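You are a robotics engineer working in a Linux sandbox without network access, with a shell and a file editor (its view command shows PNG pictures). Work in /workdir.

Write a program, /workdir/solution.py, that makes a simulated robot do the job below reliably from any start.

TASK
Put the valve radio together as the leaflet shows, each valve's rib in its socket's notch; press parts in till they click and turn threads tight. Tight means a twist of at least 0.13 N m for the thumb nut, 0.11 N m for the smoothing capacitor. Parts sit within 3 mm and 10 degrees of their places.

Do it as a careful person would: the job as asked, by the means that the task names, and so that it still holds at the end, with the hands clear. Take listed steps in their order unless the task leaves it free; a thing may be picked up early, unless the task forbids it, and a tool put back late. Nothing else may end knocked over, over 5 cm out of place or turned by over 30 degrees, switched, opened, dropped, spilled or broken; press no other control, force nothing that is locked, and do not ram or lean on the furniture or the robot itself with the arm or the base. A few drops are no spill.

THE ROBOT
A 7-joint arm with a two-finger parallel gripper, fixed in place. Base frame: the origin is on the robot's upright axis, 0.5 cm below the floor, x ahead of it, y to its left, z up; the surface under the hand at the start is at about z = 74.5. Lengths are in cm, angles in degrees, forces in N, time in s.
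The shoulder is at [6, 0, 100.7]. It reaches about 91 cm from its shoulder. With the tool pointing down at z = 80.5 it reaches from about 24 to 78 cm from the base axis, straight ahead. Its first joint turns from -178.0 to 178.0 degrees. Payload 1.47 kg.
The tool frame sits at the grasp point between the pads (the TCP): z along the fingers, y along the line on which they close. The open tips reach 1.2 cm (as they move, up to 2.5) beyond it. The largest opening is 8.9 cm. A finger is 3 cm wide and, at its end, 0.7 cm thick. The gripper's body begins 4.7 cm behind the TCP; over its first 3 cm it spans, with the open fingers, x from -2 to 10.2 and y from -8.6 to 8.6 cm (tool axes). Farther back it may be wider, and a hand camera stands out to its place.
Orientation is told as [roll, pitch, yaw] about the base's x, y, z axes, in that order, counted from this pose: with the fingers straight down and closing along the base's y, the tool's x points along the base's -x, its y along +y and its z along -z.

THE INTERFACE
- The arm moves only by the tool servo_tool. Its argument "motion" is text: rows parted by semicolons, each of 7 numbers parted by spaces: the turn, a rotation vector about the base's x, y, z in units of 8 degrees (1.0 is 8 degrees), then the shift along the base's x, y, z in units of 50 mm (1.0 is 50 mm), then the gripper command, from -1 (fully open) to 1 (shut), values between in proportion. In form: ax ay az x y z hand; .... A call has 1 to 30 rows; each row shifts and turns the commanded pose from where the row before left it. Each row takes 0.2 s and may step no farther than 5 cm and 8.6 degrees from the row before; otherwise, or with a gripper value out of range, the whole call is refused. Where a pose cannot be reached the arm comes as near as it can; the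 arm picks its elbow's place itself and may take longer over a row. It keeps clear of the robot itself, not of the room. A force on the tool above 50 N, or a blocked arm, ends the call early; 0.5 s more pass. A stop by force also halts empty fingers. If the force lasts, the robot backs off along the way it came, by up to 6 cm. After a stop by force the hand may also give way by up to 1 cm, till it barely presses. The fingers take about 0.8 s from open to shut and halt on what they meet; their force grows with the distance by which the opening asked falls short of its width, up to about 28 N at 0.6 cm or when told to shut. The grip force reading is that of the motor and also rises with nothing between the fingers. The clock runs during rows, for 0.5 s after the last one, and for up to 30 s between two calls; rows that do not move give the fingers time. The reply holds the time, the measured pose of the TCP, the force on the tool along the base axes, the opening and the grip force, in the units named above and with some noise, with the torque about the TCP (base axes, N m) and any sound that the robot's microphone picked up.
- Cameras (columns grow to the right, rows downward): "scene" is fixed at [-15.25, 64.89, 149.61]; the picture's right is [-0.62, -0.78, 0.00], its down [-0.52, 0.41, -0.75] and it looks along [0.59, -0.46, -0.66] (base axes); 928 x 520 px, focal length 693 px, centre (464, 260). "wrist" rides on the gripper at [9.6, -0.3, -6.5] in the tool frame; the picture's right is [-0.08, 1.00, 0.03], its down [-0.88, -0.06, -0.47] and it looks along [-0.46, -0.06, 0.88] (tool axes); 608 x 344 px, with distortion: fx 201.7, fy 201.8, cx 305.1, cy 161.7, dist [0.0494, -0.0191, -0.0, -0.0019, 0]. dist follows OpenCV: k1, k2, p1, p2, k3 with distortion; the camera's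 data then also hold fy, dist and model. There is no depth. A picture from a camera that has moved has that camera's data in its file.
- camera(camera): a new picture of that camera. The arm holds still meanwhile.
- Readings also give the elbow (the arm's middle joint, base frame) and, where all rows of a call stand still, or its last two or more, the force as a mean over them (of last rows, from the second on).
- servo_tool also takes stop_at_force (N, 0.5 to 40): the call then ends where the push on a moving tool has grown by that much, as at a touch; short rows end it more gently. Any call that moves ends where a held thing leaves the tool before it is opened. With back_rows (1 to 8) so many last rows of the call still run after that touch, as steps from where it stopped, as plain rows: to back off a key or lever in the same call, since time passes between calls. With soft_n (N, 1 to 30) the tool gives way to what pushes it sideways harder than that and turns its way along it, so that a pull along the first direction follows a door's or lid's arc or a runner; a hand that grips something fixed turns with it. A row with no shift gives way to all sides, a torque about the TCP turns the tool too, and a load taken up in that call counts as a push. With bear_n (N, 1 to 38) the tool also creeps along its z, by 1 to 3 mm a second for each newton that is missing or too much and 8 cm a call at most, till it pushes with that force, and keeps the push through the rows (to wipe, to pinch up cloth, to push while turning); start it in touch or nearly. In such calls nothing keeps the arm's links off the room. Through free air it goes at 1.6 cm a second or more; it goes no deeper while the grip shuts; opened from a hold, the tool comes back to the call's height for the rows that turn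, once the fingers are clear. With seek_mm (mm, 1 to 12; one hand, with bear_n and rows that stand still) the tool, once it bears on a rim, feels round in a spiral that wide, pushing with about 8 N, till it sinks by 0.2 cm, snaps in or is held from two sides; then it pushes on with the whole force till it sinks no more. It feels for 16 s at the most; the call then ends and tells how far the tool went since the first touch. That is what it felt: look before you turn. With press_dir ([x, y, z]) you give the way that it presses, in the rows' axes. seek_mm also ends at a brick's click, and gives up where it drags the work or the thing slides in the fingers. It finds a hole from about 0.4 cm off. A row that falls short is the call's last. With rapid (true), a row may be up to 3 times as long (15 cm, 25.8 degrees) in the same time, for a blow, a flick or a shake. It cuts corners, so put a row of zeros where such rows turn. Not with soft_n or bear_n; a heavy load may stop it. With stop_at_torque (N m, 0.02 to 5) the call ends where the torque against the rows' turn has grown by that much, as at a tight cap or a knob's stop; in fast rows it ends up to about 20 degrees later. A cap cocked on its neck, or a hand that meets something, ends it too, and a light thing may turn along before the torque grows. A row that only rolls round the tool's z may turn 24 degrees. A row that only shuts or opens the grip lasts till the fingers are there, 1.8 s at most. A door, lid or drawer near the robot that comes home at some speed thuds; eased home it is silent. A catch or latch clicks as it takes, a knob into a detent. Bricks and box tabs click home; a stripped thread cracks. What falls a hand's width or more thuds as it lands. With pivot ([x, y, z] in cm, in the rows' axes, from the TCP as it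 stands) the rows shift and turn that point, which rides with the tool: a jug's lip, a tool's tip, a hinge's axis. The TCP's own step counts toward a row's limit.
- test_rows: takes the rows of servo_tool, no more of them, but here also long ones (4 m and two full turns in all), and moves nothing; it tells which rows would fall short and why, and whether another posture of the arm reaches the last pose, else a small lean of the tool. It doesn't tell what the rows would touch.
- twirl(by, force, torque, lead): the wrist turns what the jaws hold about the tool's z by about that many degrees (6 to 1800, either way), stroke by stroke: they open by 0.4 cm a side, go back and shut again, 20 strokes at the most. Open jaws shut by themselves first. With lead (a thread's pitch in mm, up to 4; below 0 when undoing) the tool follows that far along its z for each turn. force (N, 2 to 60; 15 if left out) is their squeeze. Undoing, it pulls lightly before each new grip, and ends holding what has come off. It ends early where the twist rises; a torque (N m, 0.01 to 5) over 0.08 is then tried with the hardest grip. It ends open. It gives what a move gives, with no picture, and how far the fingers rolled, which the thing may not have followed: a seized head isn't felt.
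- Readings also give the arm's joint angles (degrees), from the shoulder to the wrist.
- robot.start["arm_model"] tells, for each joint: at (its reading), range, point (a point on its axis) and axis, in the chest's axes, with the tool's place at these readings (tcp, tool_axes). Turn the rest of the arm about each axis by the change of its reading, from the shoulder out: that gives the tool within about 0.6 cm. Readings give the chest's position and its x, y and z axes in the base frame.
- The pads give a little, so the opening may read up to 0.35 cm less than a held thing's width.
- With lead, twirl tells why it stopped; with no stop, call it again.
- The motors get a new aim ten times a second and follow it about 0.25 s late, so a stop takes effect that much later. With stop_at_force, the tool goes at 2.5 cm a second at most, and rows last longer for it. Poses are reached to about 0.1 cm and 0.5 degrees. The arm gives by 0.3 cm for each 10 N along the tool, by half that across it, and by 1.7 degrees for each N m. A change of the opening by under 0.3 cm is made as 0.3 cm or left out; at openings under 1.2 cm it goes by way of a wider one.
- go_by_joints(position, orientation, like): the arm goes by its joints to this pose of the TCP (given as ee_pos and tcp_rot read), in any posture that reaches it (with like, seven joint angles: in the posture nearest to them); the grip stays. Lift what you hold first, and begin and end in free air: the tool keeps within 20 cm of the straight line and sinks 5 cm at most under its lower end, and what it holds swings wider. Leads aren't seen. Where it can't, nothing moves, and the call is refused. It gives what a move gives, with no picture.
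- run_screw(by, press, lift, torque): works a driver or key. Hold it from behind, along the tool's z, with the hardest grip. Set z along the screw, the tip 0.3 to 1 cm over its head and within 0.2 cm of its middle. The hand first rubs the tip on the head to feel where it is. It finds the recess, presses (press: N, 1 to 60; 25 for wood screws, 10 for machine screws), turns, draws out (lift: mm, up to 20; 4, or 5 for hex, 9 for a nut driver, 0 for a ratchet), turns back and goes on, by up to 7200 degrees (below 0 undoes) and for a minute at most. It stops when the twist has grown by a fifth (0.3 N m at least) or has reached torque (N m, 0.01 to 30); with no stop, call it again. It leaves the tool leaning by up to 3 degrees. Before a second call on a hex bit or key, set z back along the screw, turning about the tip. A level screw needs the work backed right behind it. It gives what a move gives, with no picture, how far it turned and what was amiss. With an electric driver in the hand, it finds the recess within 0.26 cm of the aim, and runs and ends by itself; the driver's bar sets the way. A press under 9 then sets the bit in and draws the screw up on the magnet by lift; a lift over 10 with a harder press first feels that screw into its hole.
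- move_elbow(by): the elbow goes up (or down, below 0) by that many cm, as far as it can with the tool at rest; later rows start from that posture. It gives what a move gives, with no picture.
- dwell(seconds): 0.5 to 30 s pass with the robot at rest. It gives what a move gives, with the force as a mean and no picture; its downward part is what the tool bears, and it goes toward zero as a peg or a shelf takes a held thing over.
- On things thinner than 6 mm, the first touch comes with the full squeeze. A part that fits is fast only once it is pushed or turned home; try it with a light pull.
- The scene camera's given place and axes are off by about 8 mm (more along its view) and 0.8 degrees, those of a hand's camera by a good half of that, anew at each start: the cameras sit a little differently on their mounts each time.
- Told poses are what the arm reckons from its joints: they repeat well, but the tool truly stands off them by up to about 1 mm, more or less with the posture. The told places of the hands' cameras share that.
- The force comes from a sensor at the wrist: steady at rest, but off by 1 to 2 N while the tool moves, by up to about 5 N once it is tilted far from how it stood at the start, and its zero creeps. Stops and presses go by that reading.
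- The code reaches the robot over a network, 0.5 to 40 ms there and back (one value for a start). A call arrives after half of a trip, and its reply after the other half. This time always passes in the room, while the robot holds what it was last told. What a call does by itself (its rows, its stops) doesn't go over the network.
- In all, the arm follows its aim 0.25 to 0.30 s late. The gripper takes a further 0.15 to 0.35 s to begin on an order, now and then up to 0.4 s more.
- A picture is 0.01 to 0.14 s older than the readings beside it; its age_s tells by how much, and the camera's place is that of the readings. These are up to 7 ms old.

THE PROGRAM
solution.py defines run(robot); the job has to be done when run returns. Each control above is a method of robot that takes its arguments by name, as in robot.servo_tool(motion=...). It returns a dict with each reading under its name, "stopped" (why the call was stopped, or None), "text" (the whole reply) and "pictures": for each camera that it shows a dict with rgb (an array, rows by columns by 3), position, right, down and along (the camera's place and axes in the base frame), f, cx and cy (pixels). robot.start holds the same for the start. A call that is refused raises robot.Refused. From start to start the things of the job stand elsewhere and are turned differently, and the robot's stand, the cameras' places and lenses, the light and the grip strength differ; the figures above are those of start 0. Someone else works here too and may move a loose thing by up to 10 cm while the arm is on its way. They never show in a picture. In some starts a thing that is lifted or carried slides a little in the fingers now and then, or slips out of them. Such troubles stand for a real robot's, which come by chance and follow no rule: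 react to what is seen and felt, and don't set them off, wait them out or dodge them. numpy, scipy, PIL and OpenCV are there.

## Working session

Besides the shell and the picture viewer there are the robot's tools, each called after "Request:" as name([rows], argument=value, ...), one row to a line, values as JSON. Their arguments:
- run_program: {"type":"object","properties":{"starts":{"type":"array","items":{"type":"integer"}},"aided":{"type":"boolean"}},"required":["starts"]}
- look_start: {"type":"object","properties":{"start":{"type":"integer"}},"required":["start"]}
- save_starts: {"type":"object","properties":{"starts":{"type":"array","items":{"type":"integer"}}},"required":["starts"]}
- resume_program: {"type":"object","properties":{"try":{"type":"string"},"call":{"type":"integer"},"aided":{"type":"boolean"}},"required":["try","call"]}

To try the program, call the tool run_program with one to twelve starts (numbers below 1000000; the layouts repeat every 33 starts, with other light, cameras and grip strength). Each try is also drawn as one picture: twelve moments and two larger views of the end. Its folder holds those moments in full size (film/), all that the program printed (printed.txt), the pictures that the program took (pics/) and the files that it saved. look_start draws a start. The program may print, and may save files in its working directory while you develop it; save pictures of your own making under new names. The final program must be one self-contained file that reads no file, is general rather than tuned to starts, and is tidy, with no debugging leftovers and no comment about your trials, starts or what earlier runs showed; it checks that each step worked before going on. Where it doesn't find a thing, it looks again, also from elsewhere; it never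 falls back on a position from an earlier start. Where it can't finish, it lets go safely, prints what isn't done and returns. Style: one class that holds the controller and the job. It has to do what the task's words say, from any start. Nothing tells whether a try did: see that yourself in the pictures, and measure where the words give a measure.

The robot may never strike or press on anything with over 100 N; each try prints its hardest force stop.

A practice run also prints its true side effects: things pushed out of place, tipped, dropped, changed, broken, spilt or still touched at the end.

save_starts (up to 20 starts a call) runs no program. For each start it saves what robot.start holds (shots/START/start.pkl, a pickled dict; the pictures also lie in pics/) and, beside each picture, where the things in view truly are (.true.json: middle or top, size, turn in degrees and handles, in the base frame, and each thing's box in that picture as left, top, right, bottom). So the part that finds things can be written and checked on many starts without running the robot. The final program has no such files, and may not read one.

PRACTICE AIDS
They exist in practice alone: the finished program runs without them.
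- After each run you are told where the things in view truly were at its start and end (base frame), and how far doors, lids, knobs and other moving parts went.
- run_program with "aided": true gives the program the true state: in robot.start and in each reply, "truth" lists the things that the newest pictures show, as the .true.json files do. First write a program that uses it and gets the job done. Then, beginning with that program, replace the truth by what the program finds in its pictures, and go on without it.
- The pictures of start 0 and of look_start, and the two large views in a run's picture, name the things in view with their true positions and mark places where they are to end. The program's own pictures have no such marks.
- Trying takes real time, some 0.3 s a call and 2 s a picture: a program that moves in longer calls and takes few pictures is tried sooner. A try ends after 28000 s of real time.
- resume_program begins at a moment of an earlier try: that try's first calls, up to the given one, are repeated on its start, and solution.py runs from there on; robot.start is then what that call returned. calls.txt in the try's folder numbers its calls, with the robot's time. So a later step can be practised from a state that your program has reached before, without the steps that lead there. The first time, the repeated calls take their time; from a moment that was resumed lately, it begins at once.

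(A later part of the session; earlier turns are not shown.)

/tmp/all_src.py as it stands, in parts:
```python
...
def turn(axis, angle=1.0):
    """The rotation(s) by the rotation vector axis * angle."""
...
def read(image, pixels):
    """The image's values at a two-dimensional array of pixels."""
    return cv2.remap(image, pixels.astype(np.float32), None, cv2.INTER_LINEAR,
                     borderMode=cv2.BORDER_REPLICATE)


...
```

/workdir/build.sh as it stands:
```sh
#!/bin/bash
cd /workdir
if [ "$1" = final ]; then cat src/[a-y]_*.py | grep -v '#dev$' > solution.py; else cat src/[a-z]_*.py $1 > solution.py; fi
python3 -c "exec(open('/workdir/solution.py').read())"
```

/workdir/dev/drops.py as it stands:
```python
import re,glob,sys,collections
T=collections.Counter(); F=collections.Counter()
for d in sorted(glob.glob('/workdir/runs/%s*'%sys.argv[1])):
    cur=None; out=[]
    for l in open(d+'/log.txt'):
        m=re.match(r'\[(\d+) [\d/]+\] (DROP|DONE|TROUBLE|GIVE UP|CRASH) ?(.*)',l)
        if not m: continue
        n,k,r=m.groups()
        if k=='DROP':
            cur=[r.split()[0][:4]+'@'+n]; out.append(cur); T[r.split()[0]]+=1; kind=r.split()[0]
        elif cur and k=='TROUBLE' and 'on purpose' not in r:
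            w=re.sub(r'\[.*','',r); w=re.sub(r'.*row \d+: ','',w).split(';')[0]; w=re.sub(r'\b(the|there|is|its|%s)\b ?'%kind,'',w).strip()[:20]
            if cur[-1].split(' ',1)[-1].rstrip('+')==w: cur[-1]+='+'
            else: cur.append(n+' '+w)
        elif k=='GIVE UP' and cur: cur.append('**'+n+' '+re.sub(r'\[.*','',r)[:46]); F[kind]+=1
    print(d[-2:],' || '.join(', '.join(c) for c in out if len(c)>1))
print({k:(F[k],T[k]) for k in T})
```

```bash
cd /workdir && cat src/y_job.py; cat dev/det.py dev/dry.py dev/lib.py dev/exp.py
```

```text
    # ---- mounting

    def make_ready(self, kind, place):
        """A part of a kind and a plan for mounting it; if need be it is stood up or moved first."""
        for _ in range(6):
            if kind == "plug":
                self.locate("block")
            part, seats = self.locate(kind), self.seats(kind, place)
            ready = kind == "fuse" or lean(part.pose[:3, 2]) < 20
            ready = kind == "dial" or (ready and not self.on_deck(self.middle(part)))
            if kind == "fuse":
                level = turn(Z, heading(part.pose[:3, 2]) + 90) @ turn(X, 90)
                part.pose = shift(self.middle(part)) @ level
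            elif kind == "dial":
                self.read_dial(part)
            elif kind in VALVES and ready:
                ready = self.find_rib(part)
            keep_state(self, "s%04d" % _N[0])  #dev
            for margins in MARGINS:
                if margins != MARGINS[0]: log("MARGINS", margins)  #dev
                plan = ready and self.plan_transfer(part, self.top_grips(part), seats, margins,
                                                    40 if kind in TIGHT else 180)
                if plan:
                    return part, plan
                plan = self.plan_detour(part, margins)
                if plan:
                    break
            else:
                raise RuntimeError(f"there is no way to grip the {kind}")
            self.take(part, plan)
            self.put_down(part, plan)
        raise RuntimeError(f"the {kind} does not stay as it is put")

    def lead_in(self, part, seat):
        """Lowers the held part into its seat; if it rests on the rim, feels round and tries anew."""
        form = HANDLING[part.kind]
        for twist in (0, 0, 5, -5):
            goal = seat @ turn(Z, twist * (part.kind in VALVES))
            over = shift((form.entry + 1.5) * Z)
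            self.glide(over @ self.chassis.pose @ goal @ inv(part.grip), step=1.0)
            self.stay()
            self.check_grip()
            picture = self.snap()
            self.see_grip(picture)
            if not self.fix_chassis([picture]) and not self.setbacks:
                raise RuntimeError("the chassis is not where it was")
            home = self.chassis.pose @ goal @ inv(part.grip)
            self.glide(shift(-0.7 * Z) @ over @ home, step=0.4)
            left = self.lower_to(home, 4)
            log("LEFT", part.kind, left, "of", form.entry); self.snap()  #dev
            if form.firm < left < form.entry + 0.6 and part.kind != "fuse":
                self.stay(3, bear_n=9, seek_mm=3)
                left = (self.tool - home)[2, 3]
                log("after seek", (self.tool - home)[:3, 3])  #dev
            self.check_grip()
            if left < form.firm or self.clicked:
                return
            self.rise(1.0)
        raise RuntimeError(f"the {part.kind} does not go into its seat")

    @property
    def clicked(self):
        return "snap" in self.sounds or "click" in self.sounds

    def press(self, forces):
        """Bears down harder and harder, while keeping the push straight, till there is a click."""
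        start, moved = self.tool, np.zeros(3)
        for force in forces:
            if self.clicked or (start - self.tool)[2, 3] > 0.9:
                break
            step = ((start - self.tool)[:3, 3] + 0.015 * np.array(self.state["force"])) * (1, 1, 0)
            moved += step
            if force <= 38:
                self.run_rows([np.r_[0, 0, 0, step]] + [np.zeros(6)] * 3, bear_n=force)
            else:
                step[2] = -0.03 * np.clip(force - self.state["force"][2], 0, 8)
                self.run_rows([np.r_[0, 0, 0, step / 3]] * 3)
            log("after bear", force, (self.tool - start)[:3, 3], np.array(self.state["force"]))  #dev
        self.run_rows([np.r_[0, 0, 0, -moved / 4]] * 4, bear_n=1.5)

    def push_on(self, part, forces):
        """Presses on a part with the shut fingers; gives how far above its place it then is."""
        top = apply(part.pose, MODELS[part.kind].points * self.scale)[:, 2].max()
        ends = apply(self.tool, [(x, 0, tip(0)) for x in (-1.4, 1.4)])
        on_corner = np.ptp(ends[:, 2]) > 0.2 and part.kind not in (*VALVES, "fuse")
        end = ends[ends[:, 2].argmin()] if on_corner else ends.mean(0)
        goal = shift(np.r_[self.middle(part)[:2], top] - end) @ self.tool
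        self.glide(shift(2.5 * Z) @ goal, step=1.5)
        self.open_to(0.0)
        self.glide(shift(1.2 * Z) @ goal, step=1.0)
        left = self.lower_to(goal, 3)
        log("top at", left)  #dev
        if forces and -0.3 < left < HANDLING[part.kind].firm + 0.2:
            self.press(forces)
            left = (self.tool - goal)[2, 3]
        self.rise(3)
        return left

    def screw(self, part):
        """Turns a part till it is tight, in strokes that keep the hand's camera and the forearm
        away from the shoulder."""
        for _ in range(22):
            if abs(self.joints[2] + 8) > 16:
                self.command("move_elbow", by=10)
            back = np.clip(self.joints[6] + 100, 100, 180)
            self.run_rows([np.r_[back / 9 * Z, 0, 0, 0]] * 9)
            stopped = self.command("twirl", by=165, force=20, lead=1.2,
                                   torque=TIGHT[part.kind] + 0.05)
            if "twist" in str(stopped):
                return True
        return False

    def reach_round(self, part):
        """Brings the open fingers round a part in its seat."""
        self.open_to(part.width + 0.9)
        if distance(self.tool, part.hold.pose) > 0.5:
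            self.travel(part.hold.pose @ shift(-4.5 * Z), part.hold.joints)
            self.feel_to(part.hold.pose, 6, 0.4)

    def pull_on(self, part):
        """Grips a mounted part again and tries it with a light pull; if it is loose, keeps it."""
        self.reach_round(part)
        self.held = part
        self.stay()
        if self.feel_to(shift(1.5 * Z) @ self.aim, 4) < 0.9:
            del part.seat
            self.rise(HANDLING[part.kind].entry)
            raise RuntimeError(f"the {part.kind} is not fast")
        self.glide(part.hold.pose, step=0.2)
        self.let_go(part, 0.9)

    def dropped_in(self, part, seat):
        """Whether a part has slipped out of the fingers straight into its seat."""
        home = self.chassis.pose @ seat
        self.stay(3)
        if self.state["opening"] > 0.6 or norm((self.tool - home)[:2, 3]) > 4:
            return False
        self.get_clear()
        part.pose = shift(0.3 * Z) @ home
        seen = self.refine(part, self.close_views(part), spread=(0.3, 0.3, 0.5, 4, 4, 4))
        log("DROPPED IN", seen.grade, (seen.pose - home)[:3, 3]); keep_fit("in", seen)  #dev
        return seen.grade > 0.4 and norm((seen.pose - home)[:2, 3]) < 0.35

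    def insert(self, kind, place):
        """Brings a part into its seat, and presses it in or starts its thread."""
        part, plan = self.make_ready(kind, place)
        seat = inv(self.chassis.pose) @ plan.goal
        self.take(part, plan)
        self.sounds = ""
        try:
            self.travel(shift((HANDLING[kind].entry + 2.5) * Z) @ plan.leave.pose, plan.leave.joints)
            self.lead_in(part, seat)
        except RuntimeError:
            if not self.dropped_in(part, seat):
                raise
            self.things.append(part)
            self.lost = None
        part.seat, part.place, part.hold = seat, place, plan.leave
        part.pose = self.chassis.pose @ seat
        if self.held:
            if kind in TIGHT:
                self.run_rows([np.r_[15 * Z, 0, 0, 0]] * 6, bear_n=3)
                self.run_rows([np.r_[-15 * Z, 0, 0, 0]] * 11, bear_n=5, stop_at_torque=0.12)
            elif kind not in ("fuse", "dial"):
                self.press((8, 16) if kind == "shield" else (8, 16, 24))
            part.hold = Record(pose=self.tool, joints=self.joints)
        return part

    def mount(self, kind, place):
        """Does one step of the leaflet, or what is left of it, and feels whether the part is home."""
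        placed = [thing for thing in self.things
                  if hasattr(thing, "seat") and (thing.kind, thing.place) == (kind, place)]
        part = placed[0] if placed else self.insert(kind, place)
        self.reach_round(part)
        tight = kind in TIGHT and self.screw(part)
        self.let_go(part, 0.9)
        forces = (8, 16, 24, 31, 38, 38, 44) * (kind in CLICKING and not self.clicked)
        left = self.push_on(part, forces)
        if forces and left < -0.3:  # the fingers may have slid off it
            left = self.push_on(part, ())
        log("DONE", kind, tight or self.clicked, left)  #dev
        if left < -0.3:
            self.forget(part)
            self.lost = self.middle(part)
            raise RuntimeError(f"the {kind} is not in its place")
        fast = self.clicked if kind in CLICKING else tight or kind not in TIGHT
        if not fast or left > (0.45 if self.clicked else 0.28):
            self.pull_on(part)
            self.doubts.append(f"the {kind} holds, but may not be fully home")
        elif self.clicked:
            self.felt_offset += 0.3 * min(left, 0.2)
        for rest in self.loose("rest") * (kind == "dial"):
            rest = self.close_look(rest, False) or rest
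            self.things.append(rest)

    # ---- setbacks and the whole job

    def get_clear(self):
        """Frees the hand after a step has gone wrong; a loose part that it holds is put back."""
        self.stay(3)
        if self.held and self.state["opening"] < 0.6:
            self.lost = self.tool[:3, 3]
            self.forget(self.held)
            self.open_to(2.0)
        elif hasattr(self.held, "seat"):
            self.open_to(self.held.width + 0.9)
        if fold(self.joints[None])[0] > 177:
            self.command("move_elbow", by=5)
        for by in (3, -1):
            if "robot" not in str(self.run_rows(self.rows_through([shift(4 * Z) @ self.tool], 1))):
                break
            self.command("move_elbow", by=by)  # the arm is too near its own body
        if self.held:
            self.held.width = self.state["opening"] + 0.1
            self.put_down(self.held, self.held.way_back, 2.5)

    def recover(self):
        self.failures.append(self.bound_for)
        self.get_clear()
        if not self.unknown_height:
            self.check_chassis()
        if self.lost is not None:
            middle, self.lost = self.lost, None
            self.look_round(middle)

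    def attempt(self, step, *arguments):
        """Does a step; after a setback, looks what is amiss and tries again."""
        self.failures = []
        for self.setbacks in itertools.count():
            try:
                if self.setbacks:
                    self.recover()
                return step(*arguments)
            except RuntimeError as trouble:
                import traceback; log("TROUBLE", trouble, [(f.name, f.lineno) for f in traceback.extract_tb(trouble.__traceback__)][1:])  #dev
                keep_state(self, "t%04d" % _N[0])  #dev
                if self.setbacks >= 6:
                    raise
                continue  #dev
                print(f"Trying again, as {trouble}.")

    def withdraw(self):
        """Sets down whatever is still held, and lifts the hand away from the work."""
        try:
            self.get_clear()
        except RuntimeError:
            if self.held:
                self.feel_to(shift((self.table - self.tool[2, 3]) * Z) @ self.tool, 3, 0.4)
                self.open_to(self.held.width + 1.4)
        self.run_rows(self.rows_through([self.raised(self.tool, 20)], 1.5))

    def build(self):
        steps = list(STEPS)
        try:
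            self.attempt(self.find_chassis)
            self.attempt(self.survey)
            self.unknown_height = 0.0
            while steps:
                self.attempt(self.mount, *steps[0])
                del steps[0]
        except (RuntimeError, LookupError) as trouble:
            import traceback; log("GIVE UP", traceback.format_exc())  #dev
            print(f"Stopped, as {trouble}. Not done:", ", ".join(kind for kind, _ in steps))
        for doubt in self.doubts:
            print(f"Not certain: {doubt}.")
        self.withdraw()


def run(robot):
    RadioBuilder(robot).build()
import os; os.environ['OMP_NUM_THREADS']=os.environ['OPENBLAS_NUM_THREADS']='1'
exec(open('/workdir/dev/lib.py').read()); cv2.setNumThreads(1)
D=survey_dirs(); log=lambda *a:None
def one(s):
    b,P=load_run(D[s]); T=truth_of(s); t0=time.time(); b.unknown_height=0; b.things=b.things[:2]
    b.balance(P['high']+P['close']); [b.develop(p) for p in P['low']]; b.map_table(P['low']+P['high']); looks=[]
    err=lambda c:min([norm(b.middle(c)-t['centre']) for t in T if t['kind']==c.kind] or [-1])
    def cl(g):
        ok=err(g)<2.5 and (g.kind!='fuse' or g.pose[2,3]>b.table+1.5); looks.append((g.kind,round(g.grade,2),'' if ok else 'FALSE')); return g if ok else None
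    b.close_look=cl
    b.take_stock(P['low'],b.chassis.pose[:3,3],64)
    print(s,'missing',b.missing(),'bad',[(c.kind,round(err(c),1),round(c.grade,2)) for c in b.things[2:] if err(c)>0.3],'looks',' '.join('%s%s%s'%l for l in looks),'%.0f'%(time.time()-t0),flush=True)
np.set_printoptions(legacy='1.25')
from multiprocessing import Pool
with Pool(2) as p: R=p.map(one,list(map(int,sys.argv[1:])) or list(D),1)
# planning only: dry.py runs-pattern seeds
import os; os.environ['OMP_NUM_THREADS']=os.environ['OPENBLAS_NUM_THREADS']='1'
exec(open('/workdir/dev/lib.py').read()); cv2.setNumThreads(1); OUT=[]; log=lambda *a:OUT.append(a)
class Dry(RadioBuilder):
    def put(s,pose,joints):
        s.state=dict(s.state,**{'ee_pos':pose[:3,3],'tcp_rot':Rotation.from_matrix((pose@DOWN)[:3,:3]).as_euler('xyz',degrees=True),'joint angles':inverse(s.arm,pose[None],joints)[0][0]}); s.aim=pose
    def glide(s,*g,step=0): pass
    def swing(s,a,b): pass
    def travel(s,goal,joints): RadioBuilder.travel(s,goal,joints); s.put(goal,joints)
    def stay(s,*a,**k): pass
    def snap(s): return 1
    def locate(s,kind):
        p=s.loose(kind)[0]; v=s.close_views(p)
        if len(v)<2: s.notes.append('%s views %d'%(kind,len(v)))
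        return p
    def read_dial(s,d): d.pose=d.pose@turn(Z,180*s.dice.integers(2))
    def find_rib(s,v): v.pose=v.pose@turn(Z,360*s.dice.random()); return True
    def take(s,part,plan):
        s.open_to(plan.width+1.4); s.travel(plan.take.pose@shift(-3.5*Z),plan.take.joints); s.put(shift(3*Z)@plan.take.pose,plan.take.joints)
        s.held,part.grip,part.width=part,inv(plan.grip),plan.width; s.count+=1; s.back=plan.take
    def put_down(s,part,plan,height=7):
        s.travel(shift(height*Z)@plan.leave.pose,plan.leave.joints); part.pose=plan.goal; s.open_to(plan.width+1); s.put(plan.leave.pose@shift(-4.5*Z),plan.leave.joints)
        if part.kind=='plug' and abs(lean(part.pose[:3,2])-34)<5: pass
def one(job):
    run,seed=job; b=load_run('runs/'+run,(),os.path.basename(sorted(glob.glob('runs/%s/s0*.pkl'%run))[0])[:-4])[0]; b.__class__=Dry
    b.dice=np.random.default_rng(seed); b.notes=[]; b.failures=[]; b.felt_offset=0; b.count=0; b.chassis=b.things[0]; b.bound_for=b.tool
    for t in b.things[2:]*bool(seed):
        if t.kind not in LARGE and not any(b.over(k,b.middle(t)) for k in b.loose('block')):
            for _ in range(9):
                pose=turned(t.pose,Z,360*b.dice.random(),b.middle(t))
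                if seed>=10: pose=shift(np.r_[b.dice.uniform(-6,6,2),0])@pose
                pts=apply(pose,MODELS[t.kind].points[::9]*b.scale)
                if b.room(pts[None],0.,[t],99)[0]>1 and b.from_edge(pts).min()>1 and norm((pts.mean(0)-b.shoulder)[:2])<85: t.pose=pose; break
    for kind,place in STEPS:
        if not b.loose(kind): continue
        b.failures=[]
        for b.setbacks in range(5):
            c=b.count
            try:
                part,plan=b.make_ready(kind,place); b.take(part,plan); b.put_down(part,plan,HANDLING[kind].entry+2.5); part.seat=inv(b.chassis.pose)@plan.goal; b.open_to(0)
                if b.count-c>3: b.notes.append('%s x%d'%(kind,b.count-c))
                break
            except RuntimeError as e:
                if b.held: b.held=None; b.put(b.back.pose@shift(-4.5*Z),b.back.joints)
                b.failures.append(b.bound_for); err=str(e)[9:22]; b.look_at(b.middle(b.chassis),30)
        else:
            p=b.loose(kind)[0]; err='FAIL '+err+str(np.round(apply(inv(b.chassis.pose),b.middle(p))))+' r%.0f t%.0f'%(norm((b.middle(p)-b.shoulder)[:2]),lean(p.pose[:3,2]))
            pickle.dump({k:v for k,v in b.__dict__.items() if k!='chart'},open('/tmp/dry_%s_%d_%s.pkl'%(run[9:],seed,kind),'wb')); b.forget(p)
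        if b.setbacks: b.notes.append('%s %d %s'%(kind,b.setbacks,err))
    if b.notes: print(run[9:],seed,b.count,b.notes,flush=True)
if __name__=='__main__':
    from multiprocessing import Pool
    J=[(r,int(s)) for s in sys.argv[2].split(',') for r in runs(*sys.argv[1].split(',')) if glob.glob('runs/%s/s0*.pkl'%r)]
    with Pool(2) as p: p.map(one,J,1)
    print(len(J),'jobs')
import glob, pickle, json, os, sys, time
sys.path.insert(0,'/workdir/dev'); os.chdir('/workdir')
from mont import mont
_src=''.join(open(f).read() for f in sorted(glob.glob('/workdir/src/[a-z]_*.py')))
open('/tmp/all_src.py','w').write(_src)
exec(compile(_src,'/tmp/all_src.py','exec'))
np.set_printoptions(precision=2,suppress=True,linewidth=170)
def gam(im,g=0.7): return (255*(np.clip(im,0,255)/255.)**g).astype(np.uint8)
def draw_fit(p,e,sc=3,box=None,pose=None):
    px=e.pixels if pose is None else project(p.lens,apply(pose,e.points))
    if box is None:
        c=(px.min(0)+px.max(0))/2; h=max((px.max(0)-px.min(0)).max()/2+8,15); box=(c[0]-h,c[1]-h,2*h,2*h); sc=sc*100/(2*h)
    M=np.array([[sc,0,-box[0]*sc],[0,sc,-box[1]*sc]],float)
    im=cv2.warpAffine(gam(p.image),M,(int(round(box[2]*sc)),int(round(box[3]*sc))),flags=cv2.INTER_CUBIC)
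    for a,b,w,n in zip(px,e.found,e.weight,e.across):
        good=w>0.3 and abs((a-b)@n)<1
        cv2.circle(im,tuple(np.round((M@[*a,1])*4).astype(int)),4,(0,255,0) if good else (255,0,255),-1,cv2.LINE_AA,2)
    return im
def load_run(d, names=("high","fronts","close","low"), state="state"):
    b=RadioBuilder.__new__(RadioBuilder); b.__dict__.update(pickle.load(open(d+'/%s.pkl'%state,'rb')))
    b.palette=palette_of(np.vstack([b.palette.colours[0],COLOURS[1:]]))
    P={}; b.leaflet=[t for t in b.things if t.kind=='leaflet'][0]; b.chart=likeness_chart(b.palette.colours[0])
    for n in names:
        P[n]=pickle.load(open(d+'/'+n+'.pkl','rb'))
        for p in P[n]: p.lens=b.lens; b.develop(p)
    b.chart=likeness_chart(b.palette.colours[0]); return b,P
def survey_dirs():
    out={}
    for d in sorted(glob.glob('runs/*_start*')):
        if os.path.exists(d+'/low.pkl') and os.path.exists(d+'/state.pkl'): out[int(d.split('start')[1])]=d
    return dict(sorted(out.items()))

NAMES={'round shield':'shield','dial plate':'dial','grey radio valve':'grey','red radio valve':'red','gold radio valve':'gold','clear radio valve':'clear','square coil can':'can','cream knob':'knob','thumb nut':'nut','smoothing capacitor':'capacitor','voltage link':'plug','cartridge fuse':'fuse','parts block':'block','radio chassis':'chassis'}
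def truth_of(s):
    out=[]
    for f in glob.glob('shots/%d/pics/*.true.json'%(s%33)):
        for t in json.load(open(f))['things']:
            t['kind']=NAMES.get(t['name'],t['name'])
            if not any(t['centre']==o['centre'] for o in out): out.append(t)
    return out

def load23():
    d='runs/007_start23'; C=pickle.load(open(d+'/calib.pkl','rb')); P={}
    class Rb: start=pickle.load(open('shots/23/start.pkl','rb'))
    b=RadioBuilder(Rb); b.gain=np.float32([1,1.03,1.12])*0.85; b.scale=.94; b.table=73.6; b.unknown_height=0
    b.palette=palette_of(np.vstack([(165,160,160),COLOURS[1:]]))
    b.chassis=Record(kind='chassis',pose=shift([41,30.6,73.6])@turn(Z,-59.4)); b.things=[b.chassis]
    for k in C:
        w=pickle.load(open(f'{d}/{k}.pkl','rb'))['pictures']['wrist']
        P[k]=b.develop(Record(lens=b.lens,rgb=w['rgb'],told=b.camera_pose(w),hand=hand_model(8.9)))
    ch=[p for k,p in P.items() if k[:2]=='ch']; b.calibrate(ch,(8,5,3,2))
    for p in P.values(): b.develop(p)
    b.leaflet=Record(kind='leaflet',pose=b.chassis.pose@shift(60*Y)@turn(X,60)); b.plan=level_grid((41,30),75,.5,b.table); b.inland=b.plan[...,0]*0+9
    b.chart=likeness_chart(b.palette.colours[0]); return b,P

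def state_at(run,n,pre='s'):
    d='runs/'+run; f=[f for f in sorted(glob.glob(d+'/%s[0-9]*.pkl'%pre)) if int(f[-8:-4])<=n][-1]
    return load_run(d,(),f.split('/')[-1][:-4])[0]
def pic_at(b,run,n):
    w=pickle.load(open('runs/%s/p%04d.pkl'%(run,n),'rb'))
    p=b.develop(Record(lens=b.lens,rgb=w['rgb'],told=w['told'],hand=hand_model(w['opening']))); p.n=n; p.info=w; return p
def pics_in(b,run,a,z): return [pic_at(b,run,int(f[-8:-4])) for f in sorted(glob.glob('runs/%s/p[0-9]*.pkl'%run)) if a<=int(f[-8:-4])<=z]
def crop(p,pt,half,size=240,g=0.7):
    pt=np.asarray(pt,float); q=apply(inv(p.pose),pt); c=project(p.lens,q); h=half*200/q[2]; sc=size/2/h
    M=np.array([[-sc,0,size/2+c[0]*sc],[0,-sc,size/2+c[1]*sc]]); return cv2.warpAffine(gam(p.image,g),M,(size,size),flags=cv2.INTER_CUBIC)
def reply(run,n):
    import re
    s='\n'+open('runs/%s/replies.txt'%run).read(); blk=s[s.index('\n%d '%n):][:6000]
    return {k:eval(re.search(r'\n ?%s: (\[.*?\]|[-\d.]+)'%k,blk).group(1)) for k in('ee_pos','tcp_rot','force','torque','opening','grasp_force','joint angles')}
def events(run,word):
    import re
    return [(int(m.group(1)),m.group(2)) for m in re.finditer(r'\[(\d+) [\d/]+\] (%s.*)'%word,open('runs/%s/log.txt'%run).read())]
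_TR={}
def truth_at(run,n):
    if run not in _TR: _TR[run]=[l.split(' ',1) for l in open('runs/%s/truth.txt'%run)]
    T=eval([r for k,r in _TR[run] if int(k)<=n][-1])
    if isinstance(T,dict): T=[t for v in T.values() for t in (v['things'] if isinstance(v,dict) else v)]
    for t in T: t['kind']=NAMES.get(t['name'],t['name']); t['centre']=np.array(t['centre'])
    return T
def runs(*pats): return [d[5:] for p in pats for d in sorted(glob.glob('runs/%s*'%p))]
def set_things(b,p):
    b.things=[Record(**t.__dict__) for t in p.info['things']]; b.chassis=b.things[0]; b.leaflet=[t for t in b.things if t.kind=='leaflet'][0]; b.held=None; b.unknown_height=0

def _drop_test():
    import sys
    plain_travel = RadioBuilder.travel
    PLAN = {"shield": 3, "nut": 3, "knob": 3, "dial": 2, "fuse": 3, "plug": 2, "clear": 2, "capacitor": 1, "can": 1, "gold": 1, "red": 1}
    def travel(self, goal, joints):
        if self.held and self.due and sys._getframe(1).f_code.co_name == "insert":
            rows_of = self.run_rows
            def run_rows(rows, jaw=None, **o):
                at = self.tool[:3, 3] + np.cumsum([r[3:] for r in rows], 0); ok = np.flatnonzero(~self.on_deck(at))
                k = int(self.dice.random() ** 1.5 * len(ok))
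                if self.due == 1 and self.dice.random() < 0.35 and norm((at[-1] - goal[:3, 3])) < 1: k = len(rows)
                if k: rows_of(rows[:k])
                del self.run_rows; self.due -= 1
                log("DROP", self.held.kind, self.tool[:3, 3] - self.table * Z, "SEAT" * (k == len(rows)))
                self.stay(2, jaw=1 - 2 * min(self.held.width + 0.7, WIDEST) / WIDEST)
                raise RuntimeError("dropped on purpose")
            self.run_rows = run_rows
            try: return plain_travel(self, goal, joints)
            finally: self.__dict__.pop("run_rows", None)
        return plain_travel(self, goal, joints)
    def attempt(self, step, *a):
        import traceback
        self.failures, self.setbacks, self.due = [], 0, PLAN.get(a[0], 0) if a else 0
        while True:
            try:
                if self.setbacks: self.recover()
                return step(*a)
            except Exception as e:
                log("TROUBLE", e, [(f.name, f.lineno) for f in traceback.extract_tb(e.__traceback__)][1:]); keep_state(self, "t%04d" % _N[0])
                self.setbacks += 1
                if "on purpose" in str(e): self.setbacks, self.failures = 1, []
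                if self.setbacks > 6 or not isinstance(e, RuntimeError):
                    log("GIVE UP", a[:1], repr(e), [(f.name, f.lineno) for f in traceback.extract_tb(e.__traceback__)][-3:])
                    if isinstance(e, LookupError): KIT.remove(a[0])
                    try: self.get_clear()
                    except Exception: pass
                    return
    RadioBuilder.travel, RadioBuilder.attempt = travel, attempt
_drop_test()
```

```bash
cd /workdir && python3 - <<'E'
s=open('dev/lib.py').read()
s=s.replace("    P={}; b.leaflet=","    if not any(t.kind=='wall' for t in b.things): b.things[1:1]=[Record(kind='wall',pose=b.things[0].pose@turn(Z,a)) for a in (-15,15)]\n    P={}; b.leaflet=")
open('dev/lib.py','w').write(s)
for f in ('dev/det.py','dev/dry.py'):
    s=open(f).read(); s=s.replace('things[:2]','things[:4]').replace('things[2:]','things[4:]'); open(f,'w').write(s)
E
time python3 dev/det.py 69 43 65 66 2>&1 | cut -c1-260; python3 dev/drops.py 020 | tail -40 | cut -c1-200
```

```text
43 missing [] bad [] looks dial0.49 clear0.52 shield0.48 shield0.3 fuse0.32 39
69 missing [] bad [('dial', 3.0, 0.66), ('clear', 0.4, 0.54)] looks clear0.54 fuse0.36 81
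65 missing [] bad [] looks dial0.41 red0.76 shield0.49 shield0.4 fuse0.29 clear0.36 45
66 missing [] bad [] looks clear0.61 shield0.48 fuse0.36 39
65 shie@734, 838 has been moved || capa@1314, 1345 held thing left tool || fuse@1446, 1477 no way to grip+++++, **1538 ('fuse',) RuntimeError('there is no way to gri || plug@1609, 1643 fingers met som
66 PED@952, 973 can has been moved || fuse@1359, 1406 has been moved, 1424 not in fingers as it, 1451 no way to grip+++, **1486 ('fuse',) RuntimeError('there is no way to gri || nut@1876, 2003 not in 
67 shie@877, 917 held thing left tool, 1004 something in way of+++, 1062 held thing left tool || fuse@1512, 1541 no way to grip+++++, **1631 ('fuse',) RuntimeError('there is no way to gri || knob@2389
68 can@958, 1064 held thing left tool || capa@1172, 1250 held thing left tool || fuse@1389, 1572 was not found, **1572 ('fuse',) LookupError('the fuse was not found' || dial@1695, 1724 's pointer was 
69 PED@901, 946 clear has been moved || clea@1083, 1170 fingers met somethin, 1425 shield was not found, **1425 ('shield',) LookupError('the shield was not fo, 1677 shield was not found, **1677 ('shie
70 clea@605, 611 something in way of+++++, **631 ('clear',) RuntimeError('something is in the w, 646 fingers met somethin || shie@876, 904 has been moved || dial@1916, 1944 fingers met somethin+++++, 
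{'red': (0, 6), 'PED': (0, 16), 'gold': (0, 6), 'clear': (3, 12), 'shield': (0, 30), 'can': (0, 12), 'capacitor': (1, 6), 'fuse': (4, 8), 'plug': (0, 12), 'dial': (2, 11), 'nut': (5, 23), 'knob': (7, 
real	2m2.373s
user	3m22.398s
sys	0m3.236s
```

```bash
cd /workdir && (nohup python3 dev/dry.py 015,016,017 0 > /tmp/dry0.txt 2>&1 &) ; ./build.sh; ls runs | sed 's/_start.*//' | uniq -c | tail -8
```

```text
      1 013
      1 014
      8 015
     12 016
     12 017
      1 018
      8 019
      6 020
```

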